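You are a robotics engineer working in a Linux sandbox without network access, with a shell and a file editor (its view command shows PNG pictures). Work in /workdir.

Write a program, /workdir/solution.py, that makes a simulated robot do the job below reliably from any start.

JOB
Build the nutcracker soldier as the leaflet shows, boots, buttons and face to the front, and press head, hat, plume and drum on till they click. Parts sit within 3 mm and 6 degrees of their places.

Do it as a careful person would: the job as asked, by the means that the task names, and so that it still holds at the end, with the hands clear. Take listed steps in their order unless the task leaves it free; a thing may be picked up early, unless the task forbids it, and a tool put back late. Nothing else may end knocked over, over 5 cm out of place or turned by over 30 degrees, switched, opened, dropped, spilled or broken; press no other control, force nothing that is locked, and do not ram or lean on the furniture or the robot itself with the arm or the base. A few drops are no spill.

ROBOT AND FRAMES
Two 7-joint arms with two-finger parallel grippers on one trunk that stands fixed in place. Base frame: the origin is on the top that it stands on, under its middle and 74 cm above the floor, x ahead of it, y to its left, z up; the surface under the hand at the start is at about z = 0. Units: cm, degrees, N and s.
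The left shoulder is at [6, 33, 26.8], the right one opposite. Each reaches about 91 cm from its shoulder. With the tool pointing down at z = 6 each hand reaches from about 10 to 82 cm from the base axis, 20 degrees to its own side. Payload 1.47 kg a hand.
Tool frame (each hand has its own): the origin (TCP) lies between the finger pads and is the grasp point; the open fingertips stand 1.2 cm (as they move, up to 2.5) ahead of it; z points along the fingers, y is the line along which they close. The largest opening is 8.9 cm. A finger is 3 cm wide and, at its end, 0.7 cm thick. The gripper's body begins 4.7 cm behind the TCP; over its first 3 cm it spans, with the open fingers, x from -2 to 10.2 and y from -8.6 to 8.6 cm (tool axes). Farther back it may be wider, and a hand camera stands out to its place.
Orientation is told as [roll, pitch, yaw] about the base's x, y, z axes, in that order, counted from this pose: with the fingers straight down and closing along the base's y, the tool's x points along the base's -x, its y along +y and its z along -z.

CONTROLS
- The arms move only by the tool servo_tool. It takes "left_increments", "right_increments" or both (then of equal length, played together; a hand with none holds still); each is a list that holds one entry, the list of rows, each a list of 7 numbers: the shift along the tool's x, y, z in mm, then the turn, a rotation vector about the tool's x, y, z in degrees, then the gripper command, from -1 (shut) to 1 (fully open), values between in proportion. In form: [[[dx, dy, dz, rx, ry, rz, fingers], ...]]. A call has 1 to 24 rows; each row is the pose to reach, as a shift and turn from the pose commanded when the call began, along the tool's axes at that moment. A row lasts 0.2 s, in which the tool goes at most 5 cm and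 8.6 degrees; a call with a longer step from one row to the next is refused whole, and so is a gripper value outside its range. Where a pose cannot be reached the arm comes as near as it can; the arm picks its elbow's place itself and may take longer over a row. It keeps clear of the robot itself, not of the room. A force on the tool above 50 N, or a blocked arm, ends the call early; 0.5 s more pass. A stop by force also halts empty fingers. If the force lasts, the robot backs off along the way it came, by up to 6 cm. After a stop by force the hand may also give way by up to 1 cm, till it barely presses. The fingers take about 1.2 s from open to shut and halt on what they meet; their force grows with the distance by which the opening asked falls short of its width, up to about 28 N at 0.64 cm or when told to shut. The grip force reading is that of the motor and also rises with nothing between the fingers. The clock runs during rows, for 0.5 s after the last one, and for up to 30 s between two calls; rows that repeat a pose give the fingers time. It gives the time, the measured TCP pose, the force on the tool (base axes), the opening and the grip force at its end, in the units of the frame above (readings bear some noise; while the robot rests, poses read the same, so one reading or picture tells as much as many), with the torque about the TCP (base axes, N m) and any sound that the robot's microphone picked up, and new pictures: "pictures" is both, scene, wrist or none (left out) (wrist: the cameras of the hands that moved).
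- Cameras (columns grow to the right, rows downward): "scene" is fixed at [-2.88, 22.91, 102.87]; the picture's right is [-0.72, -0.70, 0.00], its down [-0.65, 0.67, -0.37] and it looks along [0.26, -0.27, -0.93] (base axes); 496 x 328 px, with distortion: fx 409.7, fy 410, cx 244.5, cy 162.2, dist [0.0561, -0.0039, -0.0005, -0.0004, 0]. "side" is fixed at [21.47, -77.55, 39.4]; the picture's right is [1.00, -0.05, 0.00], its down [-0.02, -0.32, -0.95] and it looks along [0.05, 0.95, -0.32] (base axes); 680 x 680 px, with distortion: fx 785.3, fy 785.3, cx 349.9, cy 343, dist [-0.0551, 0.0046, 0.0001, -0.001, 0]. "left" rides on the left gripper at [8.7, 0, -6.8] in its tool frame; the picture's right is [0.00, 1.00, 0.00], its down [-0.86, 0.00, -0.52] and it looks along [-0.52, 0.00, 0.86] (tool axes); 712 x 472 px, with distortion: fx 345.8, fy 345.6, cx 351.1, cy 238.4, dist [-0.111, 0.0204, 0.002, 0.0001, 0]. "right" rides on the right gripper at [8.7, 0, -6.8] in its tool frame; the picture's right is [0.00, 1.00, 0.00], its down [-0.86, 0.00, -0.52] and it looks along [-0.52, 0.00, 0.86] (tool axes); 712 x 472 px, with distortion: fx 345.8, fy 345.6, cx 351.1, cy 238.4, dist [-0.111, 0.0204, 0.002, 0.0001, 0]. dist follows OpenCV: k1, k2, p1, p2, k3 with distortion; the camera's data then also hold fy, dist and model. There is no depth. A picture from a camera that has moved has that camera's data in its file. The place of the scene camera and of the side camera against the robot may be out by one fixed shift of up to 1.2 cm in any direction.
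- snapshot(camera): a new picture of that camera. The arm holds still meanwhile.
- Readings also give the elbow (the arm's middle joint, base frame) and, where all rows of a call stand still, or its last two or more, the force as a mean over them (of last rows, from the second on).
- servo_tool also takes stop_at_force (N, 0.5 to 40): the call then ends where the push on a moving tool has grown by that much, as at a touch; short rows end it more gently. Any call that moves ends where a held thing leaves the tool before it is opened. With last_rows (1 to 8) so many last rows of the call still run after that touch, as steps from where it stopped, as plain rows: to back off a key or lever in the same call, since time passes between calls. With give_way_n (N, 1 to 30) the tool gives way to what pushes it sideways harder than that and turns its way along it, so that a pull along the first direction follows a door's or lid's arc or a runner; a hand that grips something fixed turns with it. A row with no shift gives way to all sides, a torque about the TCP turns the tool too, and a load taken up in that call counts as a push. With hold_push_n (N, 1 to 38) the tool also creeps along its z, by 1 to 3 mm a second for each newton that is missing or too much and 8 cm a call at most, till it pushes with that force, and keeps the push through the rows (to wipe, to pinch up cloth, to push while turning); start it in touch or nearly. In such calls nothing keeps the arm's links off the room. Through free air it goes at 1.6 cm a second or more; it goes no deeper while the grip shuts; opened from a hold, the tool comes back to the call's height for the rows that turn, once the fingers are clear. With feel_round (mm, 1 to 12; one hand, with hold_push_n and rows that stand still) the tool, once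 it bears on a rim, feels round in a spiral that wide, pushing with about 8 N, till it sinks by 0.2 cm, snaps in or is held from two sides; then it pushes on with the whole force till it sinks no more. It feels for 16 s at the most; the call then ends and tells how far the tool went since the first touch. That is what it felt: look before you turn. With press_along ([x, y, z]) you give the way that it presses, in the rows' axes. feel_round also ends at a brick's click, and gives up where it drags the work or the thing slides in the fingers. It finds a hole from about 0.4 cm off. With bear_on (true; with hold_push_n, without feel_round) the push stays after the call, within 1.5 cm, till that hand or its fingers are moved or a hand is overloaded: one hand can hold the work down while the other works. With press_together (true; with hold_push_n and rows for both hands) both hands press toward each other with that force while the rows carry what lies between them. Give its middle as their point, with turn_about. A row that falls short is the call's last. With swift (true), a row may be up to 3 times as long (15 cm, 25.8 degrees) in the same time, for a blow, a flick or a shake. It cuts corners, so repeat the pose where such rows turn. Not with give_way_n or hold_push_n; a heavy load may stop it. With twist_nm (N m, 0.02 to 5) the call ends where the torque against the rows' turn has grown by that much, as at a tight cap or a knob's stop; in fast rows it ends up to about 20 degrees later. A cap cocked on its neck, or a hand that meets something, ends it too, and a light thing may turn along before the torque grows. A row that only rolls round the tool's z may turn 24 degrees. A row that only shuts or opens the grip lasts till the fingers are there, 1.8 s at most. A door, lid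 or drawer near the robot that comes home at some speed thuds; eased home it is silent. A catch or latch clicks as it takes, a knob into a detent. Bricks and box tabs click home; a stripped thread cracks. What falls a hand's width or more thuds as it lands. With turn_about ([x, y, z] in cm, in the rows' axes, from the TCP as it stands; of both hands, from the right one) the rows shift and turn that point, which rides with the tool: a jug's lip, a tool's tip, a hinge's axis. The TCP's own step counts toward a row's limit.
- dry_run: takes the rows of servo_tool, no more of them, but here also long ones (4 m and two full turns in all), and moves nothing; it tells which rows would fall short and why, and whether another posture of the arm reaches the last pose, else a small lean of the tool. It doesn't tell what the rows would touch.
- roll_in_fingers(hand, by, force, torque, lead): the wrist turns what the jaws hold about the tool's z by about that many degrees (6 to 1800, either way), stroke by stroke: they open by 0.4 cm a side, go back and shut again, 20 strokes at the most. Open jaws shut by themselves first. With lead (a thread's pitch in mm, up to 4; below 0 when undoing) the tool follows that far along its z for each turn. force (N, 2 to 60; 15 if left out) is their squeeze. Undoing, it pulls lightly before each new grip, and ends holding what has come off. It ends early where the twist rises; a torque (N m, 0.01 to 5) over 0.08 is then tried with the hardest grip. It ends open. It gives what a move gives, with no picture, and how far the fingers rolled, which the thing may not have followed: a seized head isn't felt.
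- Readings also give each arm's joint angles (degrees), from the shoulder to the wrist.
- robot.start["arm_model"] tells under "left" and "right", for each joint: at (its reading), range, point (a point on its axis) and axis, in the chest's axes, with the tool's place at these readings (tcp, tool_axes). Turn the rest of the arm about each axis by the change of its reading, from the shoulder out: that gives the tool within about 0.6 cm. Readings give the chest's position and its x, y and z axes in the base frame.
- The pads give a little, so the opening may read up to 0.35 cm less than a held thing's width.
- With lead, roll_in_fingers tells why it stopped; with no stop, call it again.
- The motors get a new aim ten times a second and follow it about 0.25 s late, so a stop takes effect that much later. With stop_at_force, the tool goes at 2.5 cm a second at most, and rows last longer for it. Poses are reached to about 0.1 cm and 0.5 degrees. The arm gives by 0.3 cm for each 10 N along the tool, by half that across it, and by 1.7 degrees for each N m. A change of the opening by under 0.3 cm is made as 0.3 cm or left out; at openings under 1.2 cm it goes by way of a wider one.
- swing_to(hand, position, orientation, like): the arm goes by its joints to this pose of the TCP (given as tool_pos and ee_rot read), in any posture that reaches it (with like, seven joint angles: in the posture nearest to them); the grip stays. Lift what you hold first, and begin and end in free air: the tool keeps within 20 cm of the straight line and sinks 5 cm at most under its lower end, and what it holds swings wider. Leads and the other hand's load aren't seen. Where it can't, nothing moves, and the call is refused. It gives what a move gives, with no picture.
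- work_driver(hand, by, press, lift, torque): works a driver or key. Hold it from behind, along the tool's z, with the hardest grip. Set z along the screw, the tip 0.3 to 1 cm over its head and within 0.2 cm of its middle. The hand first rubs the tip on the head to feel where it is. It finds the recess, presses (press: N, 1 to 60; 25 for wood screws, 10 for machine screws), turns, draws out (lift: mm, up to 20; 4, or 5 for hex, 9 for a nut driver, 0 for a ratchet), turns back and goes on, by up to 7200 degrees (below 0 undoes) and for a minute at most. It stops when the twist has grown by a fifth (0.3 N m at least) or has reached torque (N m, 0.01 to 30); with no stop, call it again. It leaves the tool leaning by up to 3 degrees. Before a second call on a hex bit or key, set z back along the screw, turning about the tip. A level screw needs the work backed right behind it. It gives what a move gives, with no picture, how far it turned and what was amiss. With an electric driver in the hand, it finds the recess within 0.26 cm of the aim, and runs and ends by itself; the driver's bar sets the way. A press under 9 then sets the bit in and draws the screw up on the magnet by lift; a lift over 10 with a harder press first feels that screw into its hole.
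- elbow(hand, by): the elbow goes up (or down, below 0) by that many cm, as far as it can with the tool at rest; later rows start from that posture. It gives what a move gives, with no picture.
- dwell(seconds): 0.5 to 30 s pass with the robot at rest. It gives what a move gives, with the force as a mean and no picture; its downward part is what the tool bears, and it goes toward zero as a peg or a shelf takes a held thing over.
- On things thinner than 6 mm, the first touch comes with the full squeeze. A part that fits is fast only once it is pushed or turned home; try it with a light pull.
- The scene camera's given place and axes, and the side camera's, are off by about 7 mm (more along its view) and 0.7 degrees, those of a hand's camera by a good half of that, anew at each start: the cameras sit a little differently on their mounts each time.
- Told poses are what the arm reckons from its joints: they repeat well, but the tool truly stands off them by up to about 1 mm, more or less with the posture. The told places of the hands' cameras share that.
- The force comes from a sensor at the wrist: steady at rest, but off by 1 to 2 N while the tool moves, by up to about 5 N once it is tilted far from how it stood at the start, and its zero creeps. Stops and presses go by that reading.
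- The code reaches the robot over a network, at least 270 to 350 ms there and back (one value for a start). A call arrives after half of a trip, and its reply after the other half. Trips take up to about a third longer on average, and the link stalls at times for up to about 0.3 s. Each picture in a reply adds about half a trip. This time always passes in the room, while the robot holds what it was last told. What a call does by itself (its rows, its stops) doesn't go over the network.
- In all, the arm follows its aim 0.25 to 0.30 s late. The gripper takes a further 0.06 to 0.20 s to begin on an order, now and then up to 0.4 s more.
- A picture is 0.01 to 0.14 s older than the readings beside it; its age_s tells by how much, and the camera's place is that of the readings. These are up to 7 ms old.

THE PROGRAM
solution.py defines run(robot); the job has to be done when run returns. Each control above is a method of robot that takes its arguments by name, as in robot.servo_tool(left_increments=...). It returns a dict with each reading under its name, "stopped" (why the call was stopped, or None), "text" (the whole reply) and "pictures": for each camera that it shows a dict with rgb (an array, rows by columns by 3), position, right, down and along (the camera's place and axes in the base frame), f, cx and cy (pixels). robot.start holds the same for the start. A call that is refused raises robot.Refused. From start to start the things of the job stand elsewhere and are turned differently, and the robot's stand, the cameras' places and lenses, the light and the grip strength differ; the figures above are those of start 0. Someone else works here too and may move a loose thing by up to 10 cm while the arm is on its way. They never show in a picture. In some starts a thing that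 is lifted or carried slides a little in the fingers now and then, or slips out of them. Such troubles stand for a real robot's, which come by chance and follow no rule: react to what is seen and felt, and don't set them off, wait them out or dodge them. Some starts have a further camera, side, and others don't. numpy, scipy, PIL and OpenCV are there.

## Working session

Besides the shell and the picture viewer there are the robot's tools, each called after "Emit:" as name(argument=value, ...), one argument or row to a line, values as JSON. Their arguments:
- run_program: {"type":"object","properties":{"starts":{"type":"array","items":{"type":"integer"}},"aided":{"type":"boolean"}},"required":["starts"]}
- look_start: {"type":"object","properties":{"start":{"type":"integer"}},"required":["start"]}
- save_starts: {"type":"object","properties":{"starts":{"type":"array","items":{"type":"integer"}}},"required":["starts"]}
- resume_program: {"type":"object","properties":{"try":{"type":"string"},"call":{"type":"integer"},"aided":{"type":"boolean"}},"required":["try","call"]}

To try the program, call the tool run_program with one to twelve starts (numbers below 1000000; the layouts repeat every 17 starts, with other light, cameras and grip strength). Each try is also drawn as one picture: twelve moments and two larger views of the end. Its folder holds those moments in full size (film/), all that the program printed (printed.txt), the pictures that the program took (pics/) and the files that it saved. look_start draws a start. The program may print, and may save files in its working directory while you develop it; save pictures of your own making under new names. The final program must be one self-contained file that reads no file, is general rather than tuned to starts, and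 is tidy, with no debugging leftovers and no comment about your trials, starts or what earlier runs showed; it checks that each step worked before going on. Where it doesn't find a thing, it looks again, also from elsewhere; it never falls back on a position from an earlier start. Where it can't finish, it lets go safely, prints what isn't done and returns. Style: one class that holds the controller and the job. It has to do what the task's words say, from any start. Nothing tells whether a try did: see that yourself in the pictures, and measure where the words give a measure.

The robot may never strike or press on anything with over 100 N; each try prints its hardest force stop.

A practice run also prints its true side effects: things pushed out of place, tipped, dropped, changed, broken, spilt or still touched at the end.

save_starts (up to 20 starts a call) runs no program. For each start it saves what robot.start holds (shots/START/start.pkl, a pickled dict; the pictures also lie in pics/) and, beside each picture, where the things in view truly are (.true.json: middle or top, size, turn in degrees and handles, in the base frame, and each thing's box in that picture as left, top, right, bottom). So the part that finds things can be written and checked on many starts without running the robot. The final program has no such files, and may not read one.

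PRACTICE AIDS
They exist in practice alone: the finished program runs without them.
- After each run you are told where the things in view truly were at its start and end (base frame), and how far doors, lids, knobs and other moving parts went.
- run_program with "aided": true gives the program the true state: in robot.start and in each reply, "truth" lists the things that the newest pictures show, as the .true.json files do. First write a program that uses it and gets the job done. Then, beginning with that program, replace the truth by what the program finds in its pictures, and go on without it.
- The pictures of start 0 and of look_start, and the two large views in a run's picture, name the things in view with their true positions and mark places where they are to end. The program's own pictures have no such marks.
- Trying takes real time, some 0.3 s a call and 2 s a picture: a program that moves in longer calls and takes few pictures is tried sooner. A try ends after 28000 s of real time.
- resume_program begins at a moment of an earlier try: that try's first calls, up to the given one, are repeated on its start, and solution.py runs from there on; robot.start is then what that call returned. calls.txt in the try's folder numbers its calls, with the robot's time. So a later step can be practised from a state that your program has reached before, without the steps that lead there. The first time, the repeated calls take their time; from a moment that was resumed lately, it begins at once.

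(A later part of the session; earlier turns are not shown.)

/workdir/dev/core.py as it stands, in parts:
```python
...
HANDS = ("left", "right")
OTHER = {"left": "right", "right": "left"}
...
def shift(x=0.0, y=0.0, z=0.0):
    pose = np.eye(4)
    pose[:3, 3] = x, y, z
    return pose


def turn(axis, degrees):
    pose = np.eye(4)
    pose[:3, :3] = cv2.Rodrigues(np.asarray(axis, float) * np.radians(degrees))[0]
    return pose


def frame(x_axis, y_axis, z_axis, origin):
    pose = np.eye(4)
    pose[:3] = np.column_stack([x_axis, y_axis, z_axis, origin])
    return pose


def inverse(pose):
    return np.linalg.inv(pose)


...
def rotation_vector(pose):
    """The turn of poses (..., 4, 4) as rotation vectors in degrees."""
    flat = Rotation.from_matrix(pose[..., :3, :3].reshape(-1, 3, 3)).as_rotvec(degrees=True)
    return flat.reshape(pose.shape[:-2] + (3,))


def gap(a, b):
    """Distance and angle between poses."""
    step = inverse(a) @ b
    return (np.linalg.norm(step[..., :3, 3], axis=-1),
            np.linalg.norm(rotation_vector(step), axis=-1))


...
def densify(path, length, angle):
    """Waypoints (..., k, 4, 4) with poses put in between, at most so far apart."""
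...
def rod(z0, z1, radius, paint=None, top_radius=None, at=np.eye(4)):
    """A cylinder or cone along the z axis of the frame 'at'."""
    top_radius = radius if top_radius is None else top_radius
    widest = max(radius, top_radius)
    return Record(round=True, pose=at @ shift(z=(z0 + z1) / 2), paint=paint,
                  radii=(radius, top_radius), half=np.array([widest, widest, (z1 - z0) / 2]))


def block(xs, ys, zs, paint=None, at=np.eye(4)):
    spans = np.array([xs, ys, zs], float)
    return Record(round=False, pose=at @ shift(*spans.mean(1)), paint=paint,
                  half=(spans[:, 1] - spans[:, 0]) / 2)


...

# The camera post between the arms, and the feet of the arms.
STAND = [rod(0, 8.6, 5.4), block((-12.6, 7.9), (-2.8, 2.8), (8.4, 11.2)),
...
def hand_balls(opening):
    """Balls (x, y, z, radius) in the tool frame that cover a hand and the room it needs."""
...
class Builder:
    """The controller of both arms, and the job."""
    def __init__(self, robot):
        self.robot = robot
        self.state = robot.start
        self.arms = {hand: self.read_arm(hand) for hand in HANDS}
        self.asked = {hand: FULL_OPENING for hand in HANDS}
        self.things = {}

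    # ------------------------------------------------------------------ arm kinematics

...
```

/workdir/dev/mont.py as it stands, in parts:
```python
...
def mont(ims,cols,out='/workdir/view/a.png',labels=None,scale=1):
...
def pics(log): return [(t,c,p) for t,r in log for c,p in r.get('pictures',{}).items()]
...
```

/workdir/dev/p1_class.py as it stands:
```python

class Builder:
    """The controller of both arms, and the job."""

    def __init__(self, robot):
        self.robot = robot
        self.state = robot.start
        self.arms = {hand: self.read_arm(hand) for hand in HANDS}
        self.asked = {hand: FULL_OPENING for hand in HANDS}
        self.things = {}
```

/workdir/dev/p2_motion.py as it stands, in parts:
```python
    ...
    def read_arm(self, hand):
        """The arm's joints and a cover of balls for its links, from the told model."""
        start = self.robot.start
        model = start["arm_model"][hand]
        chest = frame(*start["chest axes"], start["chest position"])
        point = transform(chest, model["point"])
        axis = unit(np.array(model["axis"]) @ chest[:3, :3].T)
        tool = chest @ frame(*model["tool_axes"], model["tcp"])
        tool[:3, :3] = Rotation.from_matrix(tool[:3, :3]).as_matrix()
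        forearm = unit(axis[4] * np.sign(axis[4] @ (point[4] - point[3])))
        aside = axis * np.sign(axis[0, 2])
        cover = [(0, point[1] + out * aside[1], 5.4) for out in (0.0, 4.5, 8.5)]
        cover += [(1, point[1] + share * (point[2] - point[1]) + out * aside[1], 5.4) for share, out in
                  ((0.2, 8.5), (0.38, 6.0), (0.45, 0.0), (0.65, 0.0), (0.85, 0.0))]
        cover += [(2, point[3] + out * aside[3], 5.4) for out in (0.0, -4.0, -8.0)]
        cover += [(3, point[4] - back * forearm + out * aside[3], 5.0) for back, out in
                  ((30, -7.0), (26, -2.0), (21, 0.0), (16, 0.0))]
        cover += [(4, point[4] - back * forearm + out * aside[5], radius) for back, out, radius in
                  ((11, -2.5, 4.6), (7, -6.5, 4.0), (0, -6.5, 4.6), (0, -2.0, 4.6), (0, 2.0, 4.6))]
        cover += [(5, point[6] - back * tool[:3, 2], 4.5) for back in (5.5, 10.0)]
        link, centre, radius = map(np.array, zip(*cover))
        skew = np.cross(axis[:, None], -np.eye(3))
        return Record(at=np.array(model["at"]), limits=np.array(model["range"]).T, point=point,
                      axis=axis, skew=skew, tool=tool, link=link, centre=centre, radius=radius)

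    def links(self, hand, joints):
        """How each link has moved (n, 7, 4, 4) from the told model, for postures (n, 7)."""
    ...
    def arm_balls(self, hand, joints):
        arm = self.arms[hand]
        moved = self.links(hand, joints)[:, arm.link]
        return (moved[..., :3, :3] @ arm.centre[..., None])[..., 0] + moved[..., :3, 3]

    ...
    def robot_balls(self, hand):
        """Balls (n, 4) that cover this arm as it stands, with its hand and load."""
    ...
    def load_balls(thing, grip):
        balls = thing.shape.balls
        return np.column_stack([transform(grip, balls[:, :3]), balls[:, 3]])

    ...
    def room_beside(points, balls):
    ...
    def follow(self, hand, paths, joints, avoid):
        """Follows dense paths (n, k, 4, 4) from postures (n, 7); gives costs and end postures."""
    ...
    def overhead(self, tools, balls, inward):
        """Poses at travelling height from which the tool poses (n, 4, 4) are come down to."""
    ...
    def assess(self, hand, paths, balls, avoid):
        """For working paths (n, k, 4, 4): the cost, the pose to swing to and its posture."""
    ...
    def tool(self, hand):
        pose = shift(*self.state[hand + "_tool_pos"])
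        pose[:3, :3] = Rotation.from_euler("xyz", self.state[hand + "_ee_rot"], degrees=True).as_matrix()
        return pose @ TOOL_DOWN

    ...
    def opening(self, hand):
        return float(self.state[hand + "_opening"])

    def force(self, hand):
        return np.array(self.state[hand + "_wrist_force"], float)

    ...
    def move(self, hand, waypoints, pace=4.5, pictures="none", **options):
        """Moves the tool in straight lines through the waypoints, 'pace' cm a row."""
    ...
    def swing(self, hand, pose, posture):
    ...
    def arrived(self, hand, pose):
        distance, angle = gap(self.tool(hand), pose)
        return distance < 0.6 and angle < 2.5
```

View /workdir/view/a.png

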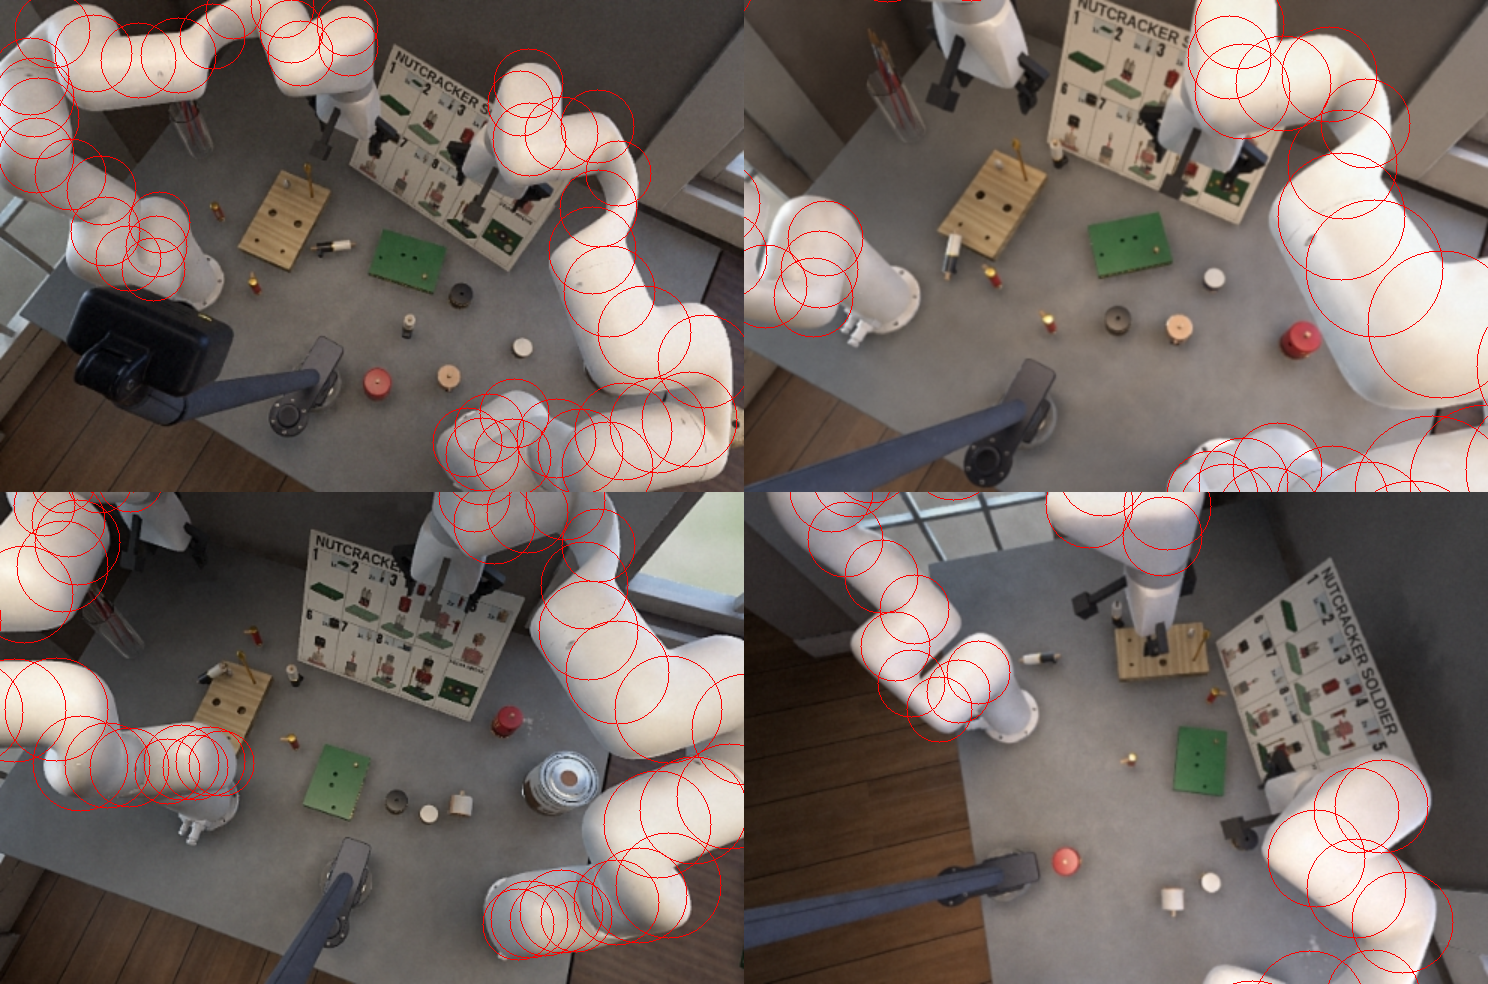

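```bash
cd /workdir/dev; sed -i 's/(0.0, 4.5, 8.5)\]/(0.0, 4.5, 9.2)]/; s/((0.2, 8.5), (0.38, 6.0)/((0.2, 9.2), (0.38, 6.5)/; s/(0.0, -4.0, -8.0)\]/(0.0, -4.5, -8.8)]/; s/((30, -7.0), (26, -2.0)/((30, -8.0), (26, -3.0)/' p2_motion.py
cat >> p2_motion.py <<'E'
    def carried_balls(self, hand):
        balls, load = hand_balls(self.opening(hand)), self.load(hand)
        return np.vstack([balls, self.load_balls(load, load.grip)]) if load else balls

    def straight_route(self, hand, path, entry, avoid):
        """Waypoints to the path's start that need no change of posture, if there are any."""
        here, balls = self.tool(hand), self.carried_balls(hand)
        routes = [[path[0]]]
        for lift in (6.0, 14.0):
            height = max(here[2, 3], path[0][2, 3]) + lift
            routes.append([shift(z=height - here[2, 3]) @ here,
                           shift(z=height - path[0][2, 3]) @ path[0], path[0]])
        routes.append([self.overhead(here[None], balls, 0.0)[0], entry, path[0]])
        for route in routes:
            poses = densify([here, *route], 1.5, 6.0)
            room = self.room(poses, balls, avoid=avoid)
            from_ends = np.minimum(*(np.linalg.norm(poses[:, :3, 3] - end[:3, 3], axis=1)
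                                     + 0.15 * gap(end, poses)[1] for end in (here, path[0])))
            if (room < np.minimum(min(room[0], room[-1], 0.6) - 0.15 + 0.2 * from_ends, 2.0)).any():
                continue
            dense = densify([here, *route, *path[1:]], 4.0, 12.0)[1:]
            cost = self.follow(hand, dense[None], self.joints(hand)[None], avoid)[0][0]
            if cost < 2.6:
                return route
        return None

    def climb(self, hand, avoid):
        """Takes the hand up to travelling height."""
        here, balls = self.tool(hand), self.carried_balls(hand)
        routes = [[self.overhead(here[None], balls, inward)[0]] for inward in (0.0, 0.6)]
        if gap(here, routes[0][0])[0] < 1.0:
            return
        back = here @ shift(z=-6.0)
        routes += [[back, self.overhead(back[None], balls, inward)[0]] for inward in (0.0, 0.6)]

        def fault(route):
            poses = densify([here, *route], 2.0, 12.0)[1:]
            cost = self.follow(hand, poses[None], self.joints(hand)[None], avoid)[0][0]
            return 10 * max(-self.room(poses, balls, avoid=avoid).min(), 0) + np.isinf(cost)

        self.move(hand, min(routes, key=fault))

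    def swing_room(self, hand, first, last, avoid):
        joints = np.linspace(first, last, 3 + int(np.abs(last - first).max() / 6))[1:-1]
        tools = self.links(hand, joints)[:, 6] @ self.arms[hand].tool
        arm_room = self.room_beside(self.arm_balls(hand, joints), avoid) - self.arms[hand].radius
        return min(self.room(tools, self.carried_balls(hand), avoid=avoid).min(), arm_room.min())

    def swing_over(self, hand, pose, posture, avoid):
        """Changes posture at travelling height, by way of the arm's own corner if need be."""
        if self.swing_room(hand, self.joints(hand), posture, avoid) > 2 and self.swing(hand, pose, posture):
            return True
        corner, via = self.corner(hand, roll=self.joints(hand)[6] / 2 + posture[6] / 2)
        return self.swing(hand, corner, via) and self.swing(hand, pose, posture)

    def corner(self, hand, roll=0.0):
        """A pose and posture high on the arm's own side, out of the other arm's way."""
        posture = np.array([-25.0, -30.0, 0.0, 105.0, 0.0, 105.0, roll])
        return self.links(hand, posture[None])[0, 6] @ self.arms[hand].tool, posture

    def park(self, hand):
        pose, posture = self.corner(hand, self.joints(hand)[6])
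        if not self.arrived(hand, pose):
            self.climb(hand, self.robot_balls(OTHER[hand]))
            self.swing(hand, pose, posture)

    def travel(self, hand, plan, pictures="none"):
        """Brings the hand to the start of a planned path."""
        avoid = self.robot_balls(OTHER[hand])
        route = self.straight_route(hand, plan.path, plan.entry, avoid)
        if route is None:
            self.climb(hand, avoid)
            if not self.swing_over(hand, plan.entry, plan.posture, avoid):
                return False
            route = [plan.path[0]]
        self.move(hand, route, pictures=pictures)
        return self.arrived(hand, plan.path[0])

    def cheapest(self, hand, paths, costs, balls, avoid, batch=24):
        """The best of these paths (n, k, 4, 4) that the arm can follow, or None."""
        best = None
        order = np.argsort(costs)
        order = order[np.isfinite(costs[order])]
        for first in range(0, min(len(order), 12 * batch), batch):
            some = order[first:first + batch]
            if best and costs[some[0]] + 0.5 > best.cost:
                break
            strain, entry, posture = self.assess(hand, paths[some], balls, avoid)
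            k = np.argmin(strain + costs[some])
            if strain[k] + costs[some[k]] < (best.cost if best else np.inf):
                best = Record(hand=hand, index=some[k], path=paths[some[k]], entry=entry[k],
                              posture=posture[k], cost=strain[k] + costs[some[k]])
        return best

    def viewpoints(self, hand, target, headings, slopes, distances, raised=8.0):
        """Tool poses from which the camera sees the target, a little above the fingers."""
        grid = np.stack(np.meshgrid(headings, slopes, distances, indexing="ij"), -1).reshape(-1, 3)
        poses = []
        for heading, slope, distance in grid:
            level = turn(Z, heading) @ frame(Y, Z, X, np.zeros(3))
            poses.append(shift(*target) @ level @ turn(X, slope) @ shift(z=-distance)
                         @ turn(X, -raised) @ inverse(self.mount[hand]))
        return np.array(poses), grid

E
cat >> p1_class.py <<'E'
E
python3 - <<'E'
s=open('/workdir/dev/p1_class.py').read()
s=s.replace("        self.things = {}\n","        self.things = {}\n        self.mount = {hand: CAMERA_MOUNT for hand in HANDS}\n")
open('/workdir/dev/p1_class.py','w').write(s)
s=open('/workdir/dev/p0_head.py').read()
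s=s.replace("# The camera post between","CAMERA_MOUNT = shift(8.7, 0, -6.8) @ turn(Y, -31.1) @ turn(Z, 90)\n\n# The camera post between")
open('/workdir/dev/p0_head.py','w').write(s)
E
cat p0_head.py p1_class.py p2_motion.py > core.py
cat > tour.py <<'E'
from core import *
import pickle,time,sys
def things_from_truth(T):
    out={}
    for k,t in enumerate(T):
        n=t['name']; c=t['centre']; s=t['size']; P=shift(c[0],c[1],0)@turn(Z,t['yaw'])
        if 'leaflet' in n: hull=[block((-21,21),(0,3),(0,31),at=shift(0,-9.65,0)@turn(X,-30)),block((-21,21),(5,30),(0,25))]
        elif 'brush' in n: hull=[rod(0,24.5,4.5)]
        elif 'rack' in n or 'plinth' in n: hull=[block((-s[0]/2,s[0]/2),(-s[1]/2,s[1]/2),(0,s[2]))]
        else: hull=[rod(0,t['foot_top_z'][1],max(s[0],s[1],s[2] if t['tilt']>30 else 0)/2)]
        out[n+str(k)]=Record(name=n+str(k),pose=P,hand=None,shape=Record(hull=hull),c=np.array(c))
    return out
class Dev(Builder):
    log=None; tag=''
    def call(s,control,**a):
        if s.log is None: s.log=[('start',s.robot.start)]; s.t0=time.time()
        r=super().call(control,**a); s.log.append((s.tag,r))
        if r.get('stopped'): print('STOP',r['stopped'])
        return r
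    def look(s,target,az,el,dist,tag):
        s.tag=tag; best=None; t=time.time()
        for h in HANDS:
            P,g=s.viewpoints(h,target,az+np.array([0,-15,15,-30,30]),el+np.array([0,10,20]),dist+np.array([0,2,4,7]))
            balls=s.carried_balls(h); av=s.robot_balls(OTHER[h])
            cost=abs(g[:,0]-az)/15+(g[:,1]-el)/10+(g[:,2]-dist)/2
            cost[s.room(P,balls)<1]=np.inf
            pl=s.cheapest(h,P[:,None],cost,balls,np.array([[0,0,200,1.]]),batch=12)
            if pl:
                pl.cost+=0 if h==getattr(s,'cur',None) else 1.5
                if not best or pl.cost<best.cost: best=pl; gg=g[pl.index]
        if not best: print(tag,'no view'); return
        t1=time.time()
        s.cur=best.hand; s.park(OTHER[best.hand])
        ok=s.travel(best.hand,best,'wrist'); print(tag,best.hand,gg,ok,'plan %.1f go %.1f clock %.1f'%(t1-t,time.time()-t1,s.state['clock']),s.joints(best.hand),flush=True)
def run(robot):
    b=Dev(robot); T=robot.start['truth']
    if not any('rack' in t['name'] for t in T): T=T+[dict(name='drying rack',centre=[36.5,27,1.2],size=[12,20,2.4],yaw=-90,tilt=0)]
    if not any('leaflet' in t['name'] for t in T): T=T+[dict(name='leaflet',centre=[62,8,13],size=[12,20,2.4],yaw=-90,tilt=0)]
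    b.things=things_from_truth(T); print(time.time())
    try:
        second=len([t for t in T if 'head' in t['name'] and t['tilt']>45])
        for th in list(b.things.values()):
            n=th.name
            if 'plinth' in n:
                for az in (0,60,120,180,240,300): b.look(th.c,az,50,17,n)
            elif any(x in n for x in ('coat','head')):
                yaw=[t for t in T if t['name'] in n][0]['yaw']
                for az in (90,180,270,30): b.look(th.c,yaw+az,30,14,n)
            elif any(x in n for x in ('leg','arm','hat','drum','staff')):
                for az in ((0,100) if second else (-50,50)): b.look(th.c,az,35,15,n)
        h=b.cur; b.tag='steps'; b.climb(h,b.robot_balls(OTHER[h])); T0=b.tool(h)
        for d in [(0,0,0),(0,0,0),(.1,0,0),(.1,0,0),(.05,0,0),(-.05,0,0),(-.1,0,0),(0,.1,0),(0,.03,0),(0,-.1,0),(0,0,1),(0,0,1),(0,0,-2),(0,0,0)]:
            A=b.tool(h); b.move(h,[A@shift(*d)]); D=inverse(A)@b.tool(h); print(d,np.round(D[:3,3]-d,2),np.round(rotation_vector(D),1),b.force(h))
    finally:
        pickle.dump(b.log,open('log.pkl','wb')); print(time.time())
E
python3 -c "
from core import *
print(np.round(CAMERA_MOUNT,3))
import pickle; b=Builder(Record(start=pickle.load(open('../shots/0/start.pkl','rb'))))
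print(np.round(b.corner('left')[0],1)); print(np.round(b.viewpoints('left',[30,0,0],[0],[59],[20],0)[0],2))
import json
for s in (8,9,11,16): print([ (t['name'],t['centre']) for t in json.load(open(f'../shots/{s}/pics/000_scene.true.json'))['things']][-4:])"
cat > ../solution.py <<'E'
import sys; sys.path.insert(0,'/workdir/dev')
from tour import run
E
```

```text
[[ 0.    -0.856 -0.517  8.7  ]
 [ 1.     0.     0.     0.   ]
 [ 0.    -0.517  0.856 -6.8  ]
 [ 0.     0.     0.     1.   ]]
[[ 0.9  0.4 -0.  31.9]
 [ 0.4 -0.9  0.  45.1]
 [-0.  -0.  -1.  46.5]
 [ 0.   0.   0.   1. ]]
[[[-1.    0.   -0.   28.39]
  [ 0.    1.    0.   -0.  ]
  [ 0.    0.   -1.   10.33]
  [ 0.    0.    0.    1.  ]]]
[('nutcracker leaflet', [60.7, -1.0, 13.3]), ('art brush', [40.0, 48.8, 12.6]), ('art brush', [40.5, 50.5, 12.6]), ('art brush', [39.8, 51.5, 12.5])]
[('drying rack', [28.6, 31.3, 1.2]), ('art brush', [39.0, 58.2, 12.6]), ('art brush', [40.0, 58.8, 12.6]), ('wood stain tin', [36.5, -39.0, 5.9])]
[('art brush', [39.0, 58.2, 12.6]), ('art brush', [40.5, 60.5, 12.6]), ('art brush', [40.0, 58.8, 12.6]), ('nutcracker leaflet', [58.4, -1.9, 13.3])]
[('drying rack', [27.4, 24.9, 1.2]), ('art brush', [34.0, 53.2, 12.6]), ('art brush', [35.0, 53.8, 12.6]), ('art brush', [35.5, 55.5, 12.6])]
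```

Emit:
run_program(
  starts=[16,2],
  aided=true,
)

```text
start 16: the program ran to its end; ended at 300 s after 129 calls; force stops 0; side effects: none; picture: runs/005_start16/film.png
truly, at the start (base frame, cm): nutcracker plinth middle [20.3, -2.7, 1.6], turned 157.0 degrees; booted leg middle [19.6, 13.9, 1.0], turned -1.0 degrees; booted leg middle [35.7, 35.7, 1.0], turned 161.0 degrees; soldier coat middle [11.7, 12.1, 3.9], turned -93.0 degrees; soldier arm middle [5.0, 14.3, 3.7], turned -119.0 degrees; soldier arm middle [48.1, 31.7, 3.7], turned 125.0 degrees; gilt staff middle [34.1, 21.1, 8.3], turned -98.0 degrees; soldier head middle [24.5, -14.8, 2.6], turned -125.0 degrees; soldier hat middle [35.3, -10.9, 1.9], turned -75.0 degrees; hat plume middle [34.8, 27.0, 3.2], turned -98.0 degrees; toy drum middle [19.5, -22.2, 1.4], turned -113.0 degrees; nutcracker leaflet middle [52.2, 5.2, 13.3], turned -84.0 degrees; drying rack middle [27.4, 24.9, 1.2], turned -98.0 degrees; art brush middle [34.0, 53.2, 12.6], turned -72.0 degrees; art brush middle [35.0, 53.8, 12.6], turned -40.0 degrees; art brush middle [35.5, 55.5, 12.6], turned 8.0 degrees
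truly, at the end (base frame, cm): nutcracker plinth middle [20.3, -2.7, 1.6], turned 157.0 degrees; booted leg middle [19.6, 13.9, 1.0], turned -1.0 degrees; booted leg middle [35.7, 35.7, 1.0], turned 161.0 degrees; soldier coat middle [11.7, 12.1, 3.9], turned -93.0 degrees; soldier arm middle [5.0, 14.3, 3.7], turned -119.0 degrees; soldier arm middle [48.1, 31.7, 3.7], turned 125.0 degrees; gilt staff middle [34.1, 21.1, 8.3], turned -98.0 degrees; soldier head middle [24.5, -14.8, 2.6], turned -125.0 degrees; soldier hat middle [35.3, -10.9, 1.9], turned -75.0 degrees; hat plume middle [34.8, 27.0, 3.2], turned -98.0 degrees; toy drum middle [19.5, -22.2, 1.4], turned -113.0 degrees; wood stain tin middle [31.5, -44.0, 5.9], turned -105.0 degrees; nutcracker leaflet middle [52.2, 5.2, 13.3], turned -84.0 degrees
o 3.0 clock 145.2 [-23.1 -29.9  -1.2 105.   -0.6 105.1 -68.8]
soldier arm5 left [-50  35  15] True plan 0.1 go 4.9 clock 150.9 [  7.3  -6.  -14.2 150.1  57.5  29.8  73.3]
soldier arm5 left [20 35 22] True plan 0.0 go 9.5 clock 161.6 [  15.4  -29.7   -9.   166.6  -54.9   22.  -105.6]
gilt staff6 right [-50  35  15] True plan 0.1 go 8.1 clock 172.2 [ 72.8  49.3   1.8  57.8 -27.1  92.  -52. ]
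gilt staff6 right [50 35 15] True plan 0.1 go 8.9 clock 183.6 [  55.9   14.6    5.9  123.   -34.4   13.4 -137.6]
soldier head7 right [-35.  30.  14.] True plan 0.1 go 10.6 clock 193.9 [ 84.1 -18.6 -11.5 163.2 -46.4  59.2 -37.9]
soldier head7 left [55. 30. 14.] False plan 0.1 go 13.4 clock 207.3 [ 44.9  48.6  56.9  79.4 -53.9 108.4 -21.2]
soldier head7 left [145.  30.  14.] True plan 0.1 go 9.6 clock 217.1 [60.8 46.9  0.1 71.9 15.3 95.2 22.7]
soldier head7 left [-95.  30.  14.] True plan 0.1 go 8.9 clock 227.4 [ 73.5   9.8  -4.2 136.1  90.2  15.8  69.3]
soldier hat8 left [-50  35  15] True plan 0.1 go 10.3 clock 239.5 [  81.    12.5  -25.6  144.1  -11.2   -7.2 -160.9]
soldier hat8 left [50 35 15] True plan 0.1 go 10.4 clock 249.9 [ 69.   32.   -0.5  97.5 -29.3  69.7 -46.3]
hat plume9 left [-65  35  15] True plan 0.1 go 11.2 clock 259.6 [-16.6 -30.3  10.7 170.3  56.4  44.3  64.6]
hat plume9 left [50 55 19] True plan 0.1 go 12.5 clock 269.7 [  18.4  -33.     1.9  163.8  -14.3   45.9 -100.2]
toy drum10 left [-50  35  15] False plan 0.1 go 5.9 clock 273.9 [ -25.7  -30.     0.4  105.     0.3  105.  -120.8]
toy drum10 left [65 55 15] False plan 0.1 go 9.7 clock 280.7 [ 76.1  25.9   2.9  81.7  -8.2  82.5 -34.2]
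(0, 0, 0) [0.02 0.05 0.06] [ 0.  -0.1  0. ] [-0.1 -0.2 -0.3]
(0, 0, 0) [-0.    0.   -0.01] [0. 0. 0.] [ 0.  -0.1 -0.1]
(0.1, 0, 0) [-0.02 -0.07 -0.01] [0. 0. 0.] [ 0.  -0.2 -0.1]
(0.1, 0, 0) [ 0.06  0.04 -0.02] [ 0.  -0.1  0.1] [ 0.1 -0.2 -0.1]
(0.05, 0, 0) [-0.07 -0.   -0.01] [-0.   0.1 -0.1] [-0.2 -0.1  0.1]
(-0.05, 0, 0) [ 0.05 -0.    0.  ] [0. 0. 0.] [ 0.  -0.1  0.2]
(-0.1, 0, 0) [-0.03 -0.02  0.03] [0. 0. 0.] [-0.1 -0.1 -0.1]
(0, 0.1, 0) [-0.03  0.05 -0.  ] [ 0.  -0.   0.1] [0. 0. 0.]
(0, 0.03, 0) [ 0.   -0.05  0.01] [-0.   0.  -0.1] [ 0.  -0.3 -0.3]
(0, -0.1, 0) [0.08 0.05 0.  ] [0. 0. 0.] [ 0.   0.1 -0.1]
(0, 0, 1) [-0.08  0.01 -0.04] [0. 0. 0.] [-0.2 -0.1  0. ]
(0, 0, 1) [-0.01  0.02  0.01] [0. 0. 0.] [ 0.  -0.2  0.1]
(0, 0, -2) [ 0.01 -0.    0.03] [ 0.  -0.   0.1] [ 0.   0.  -0.2]
(0, 0, 0) [-0.01 -0.    0.  ] [-0.   0.  -0.1] [-0.2  0.   0. ]
1798259300.7128663

start 2: the program ran to its end; ended at 337 s after 136 calls; force stops 0; side effects: none; picture: runs/005_start2/film.png
truly, at the start (base frame, cm): nutcracker plinth middle [29.4, 5.1, 1.6], turned -149.0 degrees; booted leg middle [26.0, 45.7, 1.1], turned -149.0 degrees; booted leg middle [41.8, 41.3, 4.8], turned 42.0 degrees; soldier coat middle [23.9, -10.2, 3.9], turned -62.0 degrees; soldier arm middle [31.9, 18.0, 3.7], turned 148.0 degrees; soldier arm middle [37.7, 17.7, 3.7], turned 126.0 degrees; gilt staff middle [36.4, 28.6, 8.3], turned -82.0 degrees; soldier head middle [19.0, -18.7, 1.9], turned 132.0 degrees; soldier hat middle [34.8, -7.4, 1.9], turned -107.0 degrees; hat plume middle [35.4, 34.4, 3.2], turned -82.0 degrees; toy drum middle [39.5, -19.7, 1.4], turned -129.0 degrees; art brush middle [39.0, 58.2, 12.6], turned -72.0 degrees; art brush middle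 [40.0, 58.8, 12.6], turned -40.0 degrees; nutcracker leaflet middle [59.4, -0.8, 13.3], turned -87.0 degrees; art brush middle [40.5, 60.5, 12.6], turned 8.0 degrees; drying rack middle [28.9, 30.5, 1.2], turned -82.0 degrees
truly, at the end (base frame, cm): nutcracker plinth middle [29.4, 5.1, 1.6], turned -149.0 degrees; booted leg middle [26.0, 45.7, 1.1], turned -149.0 degrees; booted leg middle [41.8, 41.3, 4.8], turned 42.0 degrees; soldier coat middle [23.9, -10.2, 3.9], turned -62.0 degrees; soldier arm middle [31.9, 18.0, 3.7], turned 148.0 degrees; soldier arm middle [37.7, 17.7, 3.7], turned 126.0 degrees; gilt staff middle [36.4, 28.6, 8.3], turned -82.0 degrees; soldier head middle [19.0, -18.7, 1.9], turned 132.0 degrees; soldier hat middle [34.8, -7.4, 1.9], turned -107.0 degrees; hat plume middle [35.4, 34.4, 3.2], turned -82.0 degrees; toy drum middle [39.5, -19.7, 1.4], turned -129.0 degrees; wood stain tin middle [36.5, -39.0, 5.9], turned -105.0 degrees; art brush middle [39.0, 58.2, 12.6], turned -72.0 degrees; nutcracker leaflet middle [59.4, -0.8, 13.3], turned -87.0 degrees; art brush middle [40.0, 58.8, 12.6], turned -40.0 degrees; art brush middle [40.5, 60.5, 12.6], turned 8.0 degrees
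 plan 0.1 go 12.8 clock 166.8 [ 53.4  16.6   6.4 124.1  53.5  23.5  92.5]
soldier arm5 right [ 0 35 15] True plan 0.1 go 11.6 clock 177.9 [ 67.   24.9  -0.4 109.4 -46.2  41.9 -79.1]
soldier arm5 right [100  35  15] True plan 0.1 go 8.8 clock 188.9 [ 46.3  21.3   7.1 116.9  48.2  27.9  92. ]
gilt staff6 right [ 0 35 15] True plan 0.1 go 10.6 clock 201.3 [ 73.4  39.1  -0.2  79.2 -36.7  57.4 -87.8]
gilt staff6 right [100  35  15] True plan 0.1 go 10.8 clock 212.4 [ 52.9  30.    7.5  97.5  32.8  32.2 113.7]
soldier head7 right [222.  40.  14.] True plan 0.1 go 9.4 clock 222.3 [ 43.3 -17.3   2.6 159.1   2.6  65.1   2.2]
soldier head7 right [312.  30.  14.] True plan 0.1 go 9.0 clock 232.9 [ 72.  -22.5   9.8 167.3 -27.4  62.5 -32.7]
soldier head7 left [387.  50.  14.] False plan 0.0 go 5.2 clock 239.9 [-25.5 -30.    0.4 105.    0.2 104.9 -82.2]
soldier head7 left [162.  30.  14.] True plan 0.1 go 7.3 clock 247.9 [62.  42.8  2.6 81.1 24.  83.9 37.7]
soldier hat8 left [ 0 45 15] True plan 0.1 go 10.6 clock 258.5 [ 53.9  11.5   5.3 130.2 -38.2  32.4 -89.3]
soldier hat8 left [100  35  15] True plan 0.1 go 13.1 clock 268.7 [ 59.5  40.6   0.8  81.3 -10.9  88.5 -16.6]
hat plume9 right [ 0 35 17] True plan 0.1 go 17.0 clock 281.5 [ 78.5  53.8  -2.7  60.6 -33.   62.2 -88.3]
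hat plume9 right [100  35  22] True plan 0.1 go 14.1 clock 292.6 [ 52.3  31.3   8.3  97.2  32.4  31.2 113.5]
toy drum10 right [ 0 35 15] True plan 0.1 go 15.5 clock 304.6 [ 40.9 -16.2 -24.2 164.3 -93.5  15.2 -74.8]
toy drum10 right [100  35  15] True plan 0.2 go 11.5 clock 315.8 [ 12.3  -2.4  -7.8 148.1  45.3  47.5  49.2]
(0, 0, 0) [-0.   -0.01  0.01] [-0.1 -0.  -0.1] [ 1.2 -1.9 -0.2]
(0, 0, 0) [-0.  0.  0.] [ 0. -0.  0.] [ 1.3 -1.8 -0.2]
(0.1, 0, 0) [-0.1  0.   0. ] [ 0. -0.  0.] [ 1.3 -1.8 -0.3]
(0.1, 0, 0) [ 0.03 -0.   -0.07] [ 0. -0.  0.] [ 1.1 -1.5 -0.3]
(0.05, 0, 0) [0.02 0.   0.1 ] [0.1 0.  0.1] [ 0.9 -1.4 -0.2]
(-0.05, 0, 0) [ 0.05 -0.01 -0.01] [-0.1 -0.  -0.1] [ 1.  -1.4 -0.3]
(-0.1, 0, 0) [ 0.03 -0.   -0.07] [ 0. -0.  0.] [ 1.1 -1.3  0. ]
(0, 0.1, 0) [-0.04 -0.02  0.05] [ 0. -0.  0.] [ 1.2 -1.5 -0.2]
(0, 0.03, 0) [ 0.   -0.04 -0.  ] [ 0. -0.  0.] [ 1.1 -1.5 -0.1]
(0, -0.1, 0) [ 0.   0.1 -0. ] [ 0. -0.  0.] [ 1.  -1.6 -0.1]
(0, 0, 1) [-0.03 -0.03  0.05] [ 0.  -0.1  0. ] [ 1.  -1.5 -0.4]
(0, 0, 1) [ 0.04  0.04 -0.06] [-0.   0.1 -0. ] [ 1.3 -1.5 -0.3]
(0, 0, -2) [-0.01  0.   -0.  ] [0.1 0.  0.1] [ 1.2 -1.1 -0.5]
(0, 0, 0) [-0.   -0.01  0.01] [-0.1 -0.  -0.1] [ 1.1 -1.2 -0.6]
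1798259333.2627285
```

```bash
cd /workdir/runs; ls; cat 005*/printed.txt | cut -c1-170; head -1 006*/printed.txt; tail -1 006*/printed.txt
```

```text
002_start13
003_start0
004_start12
005_start16
005_start2
1798258995.8219569
nutcracker plinth0 right [ 0 60 17] True plan 0.1 go 9.2 clock 10.3 [  63.2  -15.1    3.   155.7   -9.2   37.  -106.6]
nutcracker plinth0 right [60 50 17] True plan 0.1 go 10.5 clock 20.7 [  79.4  -25.8  -19.4  169.   -25.    20.3 -157. ]
nutcracker plinth0 right [120  50  17] True plan 0.1 go 13.0 clock 32.5 [ 63.7 -19.4  -6.3 161.4  24.9  32.4  97.1]
nutcracker plinth0 right [180  50  17] True plan 0.1 go 11.7 clock 42.3 [ 54.4  -6.8   1.5 145.5  17.9  52.5  43.5]
nutcracker plinth0 right [240  50  17] True plan 0.1 go 11.8 clock 52.2 [ 60.   -0.7   3.9 137.6   1.4  60.2   3.1]
nutcracker plinth0 right [300  50  17] True plan 0.1 go 10.1 clock 62.1 [ 67.8  -5.2   4.6 143.6 -15.   53.9 -37.7]
booted leg1 right [-50  55  15] False plan 0.1 go 11.3 clock 71.7 [ 72.1   6.5   5.3  99.9 -10.1  81.3 -50.4]
booted leg1 right [50 45 15] True plan 0.1 go 10.3 clock 81.5 [  68.9    8.8    3.8  139.3  -38.2   14.2 -121.8]
booted leg2 left [-50  45  15] True plan 0.1 go 12.8 clock 95.8 [-24.9 -23.1  13.1 167.8  47.9  33.8  77.3]
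booted leg2 right [50 35 15] True plan 0.1 go 10.5 clock 108.2 [  71.3   45.2   -4.7   87.7  -21.1   17.8 -142.8]
soldier coat3 right [-18.  30.  14.] False plan 0.1 go 5.6 clock 113.6 [-2.540e+01 -2.990e+01  2.000e-01  1.049e+02  1.000e-01  1.051e+02
 -1.045e+02]
soldier coat3 right [102.  30.  14.] True plan 0.1 go 10.6 clock 122.8 [101.9  -1.  -15.  146.8  99.2   9.1  68.4]
soldier coat3 right [177.  30.  14.] True plan 0.1 go 10.4 clock 133.3 [ 58.6  17.2   8.2 119.9  36.3  62.9  47.1]
soldier coat3 right [-63.  40.  14.] False plan 0.1 go 6.8 clock 139.9 [-25.3 -30.    0.2 105.    0.3 105.   17.4]
soldier arm4 right [-50  35  15] False plan 0.1 go 1.9 clock 142.5 [-23.5 -29.9  -1.  104.9  -0.4 105.1  -2.8]
soldier arm4 right [50 55 15] False plan 0.1 go 3.0 clock 145.2 [-23.1 -29.9  -1.2 105.   -0.6 105.1 -68.8]
soldier arm5 left [-50  35  15] True plan 0.1 go 4.9 clock 150.9 [  7.3  -6.  -14.2 150.1  57.5  29.8  73.3]
soldier arm5 left [20 35 22] True plan 0.0 go 9.5 clock 161.6 [  15.4  -29.7   -9.   166.6  -54.9   22.  -105.6]
gilt staff6 right [-50  35  15] True plan 0.1 go 8.1 clock 172.2 [ 72.8  49.3   1.8  57.8 -27.1  92.  -52. ]
gilt staff6 right [50 35 15] True plan 0.1 go 8.9 clock 183.6 [  55.9   14.6    5.9  123.   -34.4   13.4 -137.6]
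soldier head7 right [-35.  30.  14.] True plan 0.1 go 10.6 clock 193.9 [ 84.1 -18.6 -11.5 163.2 -46.4  59.2 -37.9]
soldier head7 left [55. 30. 14.] False plan 0.1 go 13.4 clock 207.3 [ 44.9  48.6  56.9  79.4 -53.9 108.4 -21.2]
soldier head7 left [145.  30.  14.] True plan 0.1 go 9.6 clock 217.1 [60.8 46.9  0.1 71.9 15.3 95.2 22.7]
soldier head7 left [-95.  30.  14.] True plan 0.1 go 8.9 clock 227.4 [ 73.5   9.8  -4.2 136.1  90.2  15.8  69.3]
soldier hat8 left [-50  35  15] True plan 0.1 go 10.3 clock 239.5 [  81.    12.5  -25.6  144.1  -11.2   -7.2 -160.9]
soldier hat8 left [50 35 15] True plan 0.1 go 10.4 clock 249.9 [ 69.   32.   -0.5  97.5 -29.3  69.7 -46.3]
hat plume9 left [-65  35  15] True plan 0.1 go 11.2 clock 259.6 [-16.6 -30.3  10.7 170.3  56.4  44.3  64.6]
hat plume9 left [50 55 19] True plan 0.1 go 12.5 clock 269.7 [  18.4  -33.     1.9  163.8  -14.3   45.9 -100.2]
toy drum10 left [-50  35  15] False plan 0.1 go 5.9 clock 273.9 [ -25.7  -30.     0.4  105.     0.3  105.  -120.8]
toy drum10 left [65 55 15] False plan 0.1 go 9.7 clock 280.7 [ 76.1  25.9   2.9  81.7  -8.2  82.5 -34.2]
(0, 0, 0) [0.02 0.05 0.06] [ 0.  -0.1  0. ] [-0.1 -0.2 -0.3]
(0, 0, 0) [-0.    0.   -0.01] [0. 0. 0.] [ 0.  -0.1 -0.1]
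(0.1, 0, 0) [-0.02 -0.07 -0.01] [0. 0. 0.] [ 0.  -0.2 -0.1]
(0.1, 0, 0) [ 0.06  0.04 -0.02] [ 0.  -0.1  0.1] [ 0.1 -0.2 -0.1]
(0.05, 0, 0) [-0.07 -0.   -0.01] [-0.   0.1 -0.1] [-0.2 -0.1  0.1]
(-0.05, 0, 0) [ 0.05 -0.    0.  ] [0. 0. 0.] [ 0.  -0.1  0.2]
(-0.1, 0, 0) [-0.03 -0.02  0.03] [0. 0. 0.] [-0.1 -0.1 -0.1]
(0, 0.1, 0) [-0.03  0.05 -0.  ] [ 0.  -0.   0.1] [0. 0. 0.]
(0, 0.03, 0) [ 0.   -0.05  0.01] [-0.   0.  -0.1] [ 0.  -0.3 -0.3]
(0, -0.1, 0) [0.08 0.05 0.  ] [0. 0. 0.] [ 0.   0.1 -0.1]
(0, 0, 1) [-0.08  0.01 -0.04] [0. 0. 0.] [-0.2 -0.1  0. ]
(0, 0, 1) [-0.01  0.02  0.01] [0. 0. 0.] [ 0.  -0.2  0.1]
(0, 0, -2) [ 0.01 -0.    0.03] [ 0.  -0.   0.1] [ 0.   0.  -0.2]
(0, 0, 0) [-0.01 -0.    0.  ] [-0.   0.  -0.1] [-0.2  0.   0. ]
1798259300.7128663
1798258995.3933413
nutcracker plinth0 left [ 0 50 17] True plan 0.1 go 8.3 clock 9.8 [  48.2  -13.9    7.4  156.9  -24.9   29.7 -103.4]
nutcracker plinth0 left [60 50 17] True plan 0.1 go 8.5 clock 19.7 [ 53.3  -2.5   5.1 141.  -18.8  51.2 -48.5]
nutcracker plinth0 left [120  50  17] True plan 0.1 go 9.6 clock 29.7 [ 47.5   4.2   3.9 131.6  -3.   60.8  -6.8]
nutcracker plinth0 left [180  50  17] True plan 0.1 go 11.0 clock 39.5 [ 43.9   0.8  -0.7 136.4  13.8  56.1  34.1]
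nutcracker plinth0 left [240  50  17] True plan 0.1 go 11.1 clock 49.1 [ 43.4 -10.2  -1.1 151.7  27.1  38.1  80.8]
nutcracker plinth0 left [300  50  17] True plan 0.1 go 10.4 clock 58.4 [ 30.1 -18.8  23.2 162.9  29.5  19.5 146.7]
booted leg1 left [-30  35  15] True plan 0.1 go 8.5 clock 67.5 [-69.5 -35.6  11.3 176.2  51.5  52.4  52.3]
booted leg1 left [100  35  15] True plan 0.1 go 9.4 clock 77.8 [  6.  -32.1 -12.  173.9 -49.7  54.  -47.9]
booted leg2 left [ 0 35 15] True plan 0.1 go 12.2 clock 89.1 [ -5.3 -22.5   1.3 169.3  62.3   2.8 114.8]
booted leg2 left [100  35  15] True plan 0.1 go 9.9 clock 100.2 [-1.000e-01 -3.500e+00  5.000e+00  1.423e+02 -3.750e+01  5.660e+01
 -4.990e+01]
soldier coat3 left [28. 30. 14.] False plan 0.1 go 8.8 clock 108.9 [ 76.4  11.4   8.7 111.5 -36.3  77.  -52.3]
soldier coat3 left [118.  30.  14.] True plan 0.1 go 11.5 clock 119.2 [64.2 40.5  2.5 80.1  1.2 96.3  4.6]
soldier coat3 left [208.  30.  14.] True plan 0.1 go 11.2 clock 129.7 [ 45.6  15.1   6.2 123.4  42.6  57.3  51.1]
soldier coat3 left [-32.  40.  14.] True plan 0.1 go 11.1 clock 142.1 [ 57.3   2.9  11.9 141.8 -51.9  21.1 -96.3]
soldier arm4 right [ 0 35 15] True plan 0.1 go 11.0 clock 155.7 [ 71.5  22.3   1.6 112.5 -46.6  45.  -73.4]
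soldier arm4 right [100  35  15] True plan 0.1 go 12.8 clock 166.8 [ 53.4  16.6   6.4 124.1  53.5  23.5  92.5]
soldier arm5 right [ 0 35 15] True plan 0.1 go 11.6 clock 177.9 [ 67.   24.9  -0.4 109.4 -46.2  41.9 -79.1]
soldier arm5 right [100  35  15] True plan 0.1 go 8.8 clock 188.9 [ 46.3  21.3   7.1 116.9  48.2  27.9  92. ]
gilt staff6 right [ 0 35 15] True plan 0.1 go 10.6 clock 201.3 [ 73.4  39.1  -0.2  79.2 -36.7  57.4 -87.8]
gilt staff6 right [100  35  15] True plan 0.1 go 10.8 clock 212.4 [ 52.9  30.    7.5  97.5  32.8  32.2 113.7]
soldier head7 right [222.  40.  14.] True plan 0.1 go 9.4 clock 222.3 [ 43.3 -17.3   2.6 159.1   2.6  65.1   2.2]
soldier head7 right [312.  30.  14.] True plan 0.1 go 9.0 clock 232.9 [ 72.  -22.5   9.8 167.3 -27.4  62.5 -32.7]
soldier head7 left [387.  50.  14.] False plan 0.0 go 5.2 clock 239.9 [-25.5 -30.    0.4 105.    0.2 104.9 -82.2]
soldier head7 left [162.  30.  14.] True plan 0.1 go 7.3 clock 247.9 [62.  42.8  2.6 81.1 24.  83.9 37.7]
soldier hat8 left [ 0 45 15] True plan 0.1 go 10.6 clock 258.5 [ 53.9  11.5   5.3 130.2 -38.2  32.4 -89.3]
soldier hat8 left [100  35  15] True plan 0.1 go 13.1 clock 268.7 [ 59.5  40.6   0.8  81.3 -10.9  88.5 -16.6]
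hat plume9 right [ 0 35 17] True plan 0.1 go 17.0 clock 281.5 [ 78.5  53.8  -2.7  60.6 -33.   62.2 -88.3]
hat plume9 right [100  35  22] True plan 0.1 go 14.1 clock 292.6 [ 52.3  31.3   8.3  97.2  32.4  31.2 113.5]
toy drum10 right [ 0 35 15] True plan 0.1 go 15.5 clock 304.6 [ 40.9 -16.2 -24.2 164.3 -93.5  15.2 -74.8]
toy drum10 right [100  35  15] True plan 0.2 go 11.5 clock 315.8 [ 12.3  -2.4  -7.8 148.1  45.3  47.5  49.2]
(0, 0, 0) [-0.   -0.01  0.01] [-0.1 -0.  -0.1] [ 1.2 -1.9 -0.2]
(0, 0, 0) [-0.  0.  0.] [ 0. -0.  0.] [ 1.3 -1.8 -0.2]
(0.1, 0, 0) [-0.1  0.   0. ] [ 0. -0.  0.] [ 1.3 -1.8 -0.3]
(0.1, 0, 0) [ 0.03 -0.   -0.07] [ 0. -0.  0.] [ 1.1 -1.5 -0.3]
(0.05, 0, 0) [0.02 0.   0.1 ] [0.1 0.  0.1] [ 0.9 -1.4 -0.2]
(-0.05, 0, 0) [ 0.05 -0.01 -0.01] [-0.1 -0.  -0.1] [ 1.  -1.4 -0.3]
(-0.1, 0, 0) [ 0.03 -0.   -0.07] [ 0. -0.  0.] [ 1.1 -1.3  0. ]
(0, 0.1, 0) [-0.04 -0.02  0.05] [ 0. -0.  0.] [ 1.2 -1.5 -0.2]
(0, 0.03, 0) [ 0.   -0.04 -0.  ] [ 0. -0.  0.] [ 1.1 -1.5 -0.1]
(0, -0.1, 0) [ 0.   0.1 -0. ] [ 0. -0.  0.] [ 1.  -1.6 -0.1]
(0, 0, 1) [-0.03 -0.03  0.05] [ 0.  -0.1  0. ] [ 1.  -1.5 -0.4]
(0, 0, 1) [ 0.04  0.04 -0.06] [-0.   0.1 -0. ] [ 1.3 -1.5 -0.3]
(0, 0, -2) [-0.01  0.   -0.  ] [0.1 0.  0.1] [ 1.2 -1.1 -0.5]
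(0, 0, 0) [-0.   -0.01  0.01] [-0.1 -0.  -0.1] [ 1.1 -1.2 -0.6]
1798259333.2627285head: cannot open '006*/printed.txt' for reading: No such file or directory
tail: cannot open '006*/printed.txt' for reading: No such file or directory
```

```bash
cd /workdir/dev; cat >> mont.py <<'E'
def loadp(name): return pickle.load(open(f'/workdir/runs/{name}/log.pkl','rb'))
E
python3 -c "
from mont import *
ims=[];lab=[]
for n in ('005_start16','005_start2'):
    L=loadp(n)
    for t,r in L:
        x=[l for l in r['text'].split('\n') if 'short' in l or 'meet' in l or 'stop' in l]
        if x: print(t,x)
    for k,(t,c,p) in enumerate(pics(L)):
        if any(w in t for w in ('coat','head','leg','hat8','drum')):
            ims.append(cv2.resize(p['rgb'][::-1,::-1][160:400,240:480],None,fx=1.4,fy=1.4,interpolation=cv2.INTER_CUBIC)); lab.append(f'{n[-2:]} {k} {t[-5:]}')
mont([(255*(i/255)**.75).astype('u1') for i in ims],6,labels=lab)
"; tail -5 ../runs/005_start2/calls.txt;  grep -v "tool$" ../runs/005_start2/calls.txt | grep -v "swing_to$" | cut -c1-250
```

```text
booted leg1 ['right hand out of reach, approached as far as the arm can: row 1 (row 1: the arm would meet the other arm; short by 0.4 cm and 0.0 degrees)']
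soldier head7 ['left hand out of reach, approached as far as the arm can: row 5 (row 5: the arm would meet the other arm; short by 2.9 cm and 0.0 degrees)']
toy drum10 ['left hand out of reach, approached as far as the arm can: row 3 (row 3: the arm would meet the other arm; short by 2.4 cm and 0.0 degrees)']
soldier coat3 ['left hand out of reach, approached as far as the arm can: row 3 (row 3: the arm would meet the other arm; short by 0.7 cm and 0.0 degrees)']
hat plume9 ['right hand out of reach, approached as far as the arm can: row 5 (row 5: the arm is stretched; short by 2.9 cm and 0.0 degrees)']
131 331.7 s servo_tool
132 333.0 s servo_tool
133 334.3 s servo_tool
134 335.7 s servo_tool
135 337.0 s servo_tool
```

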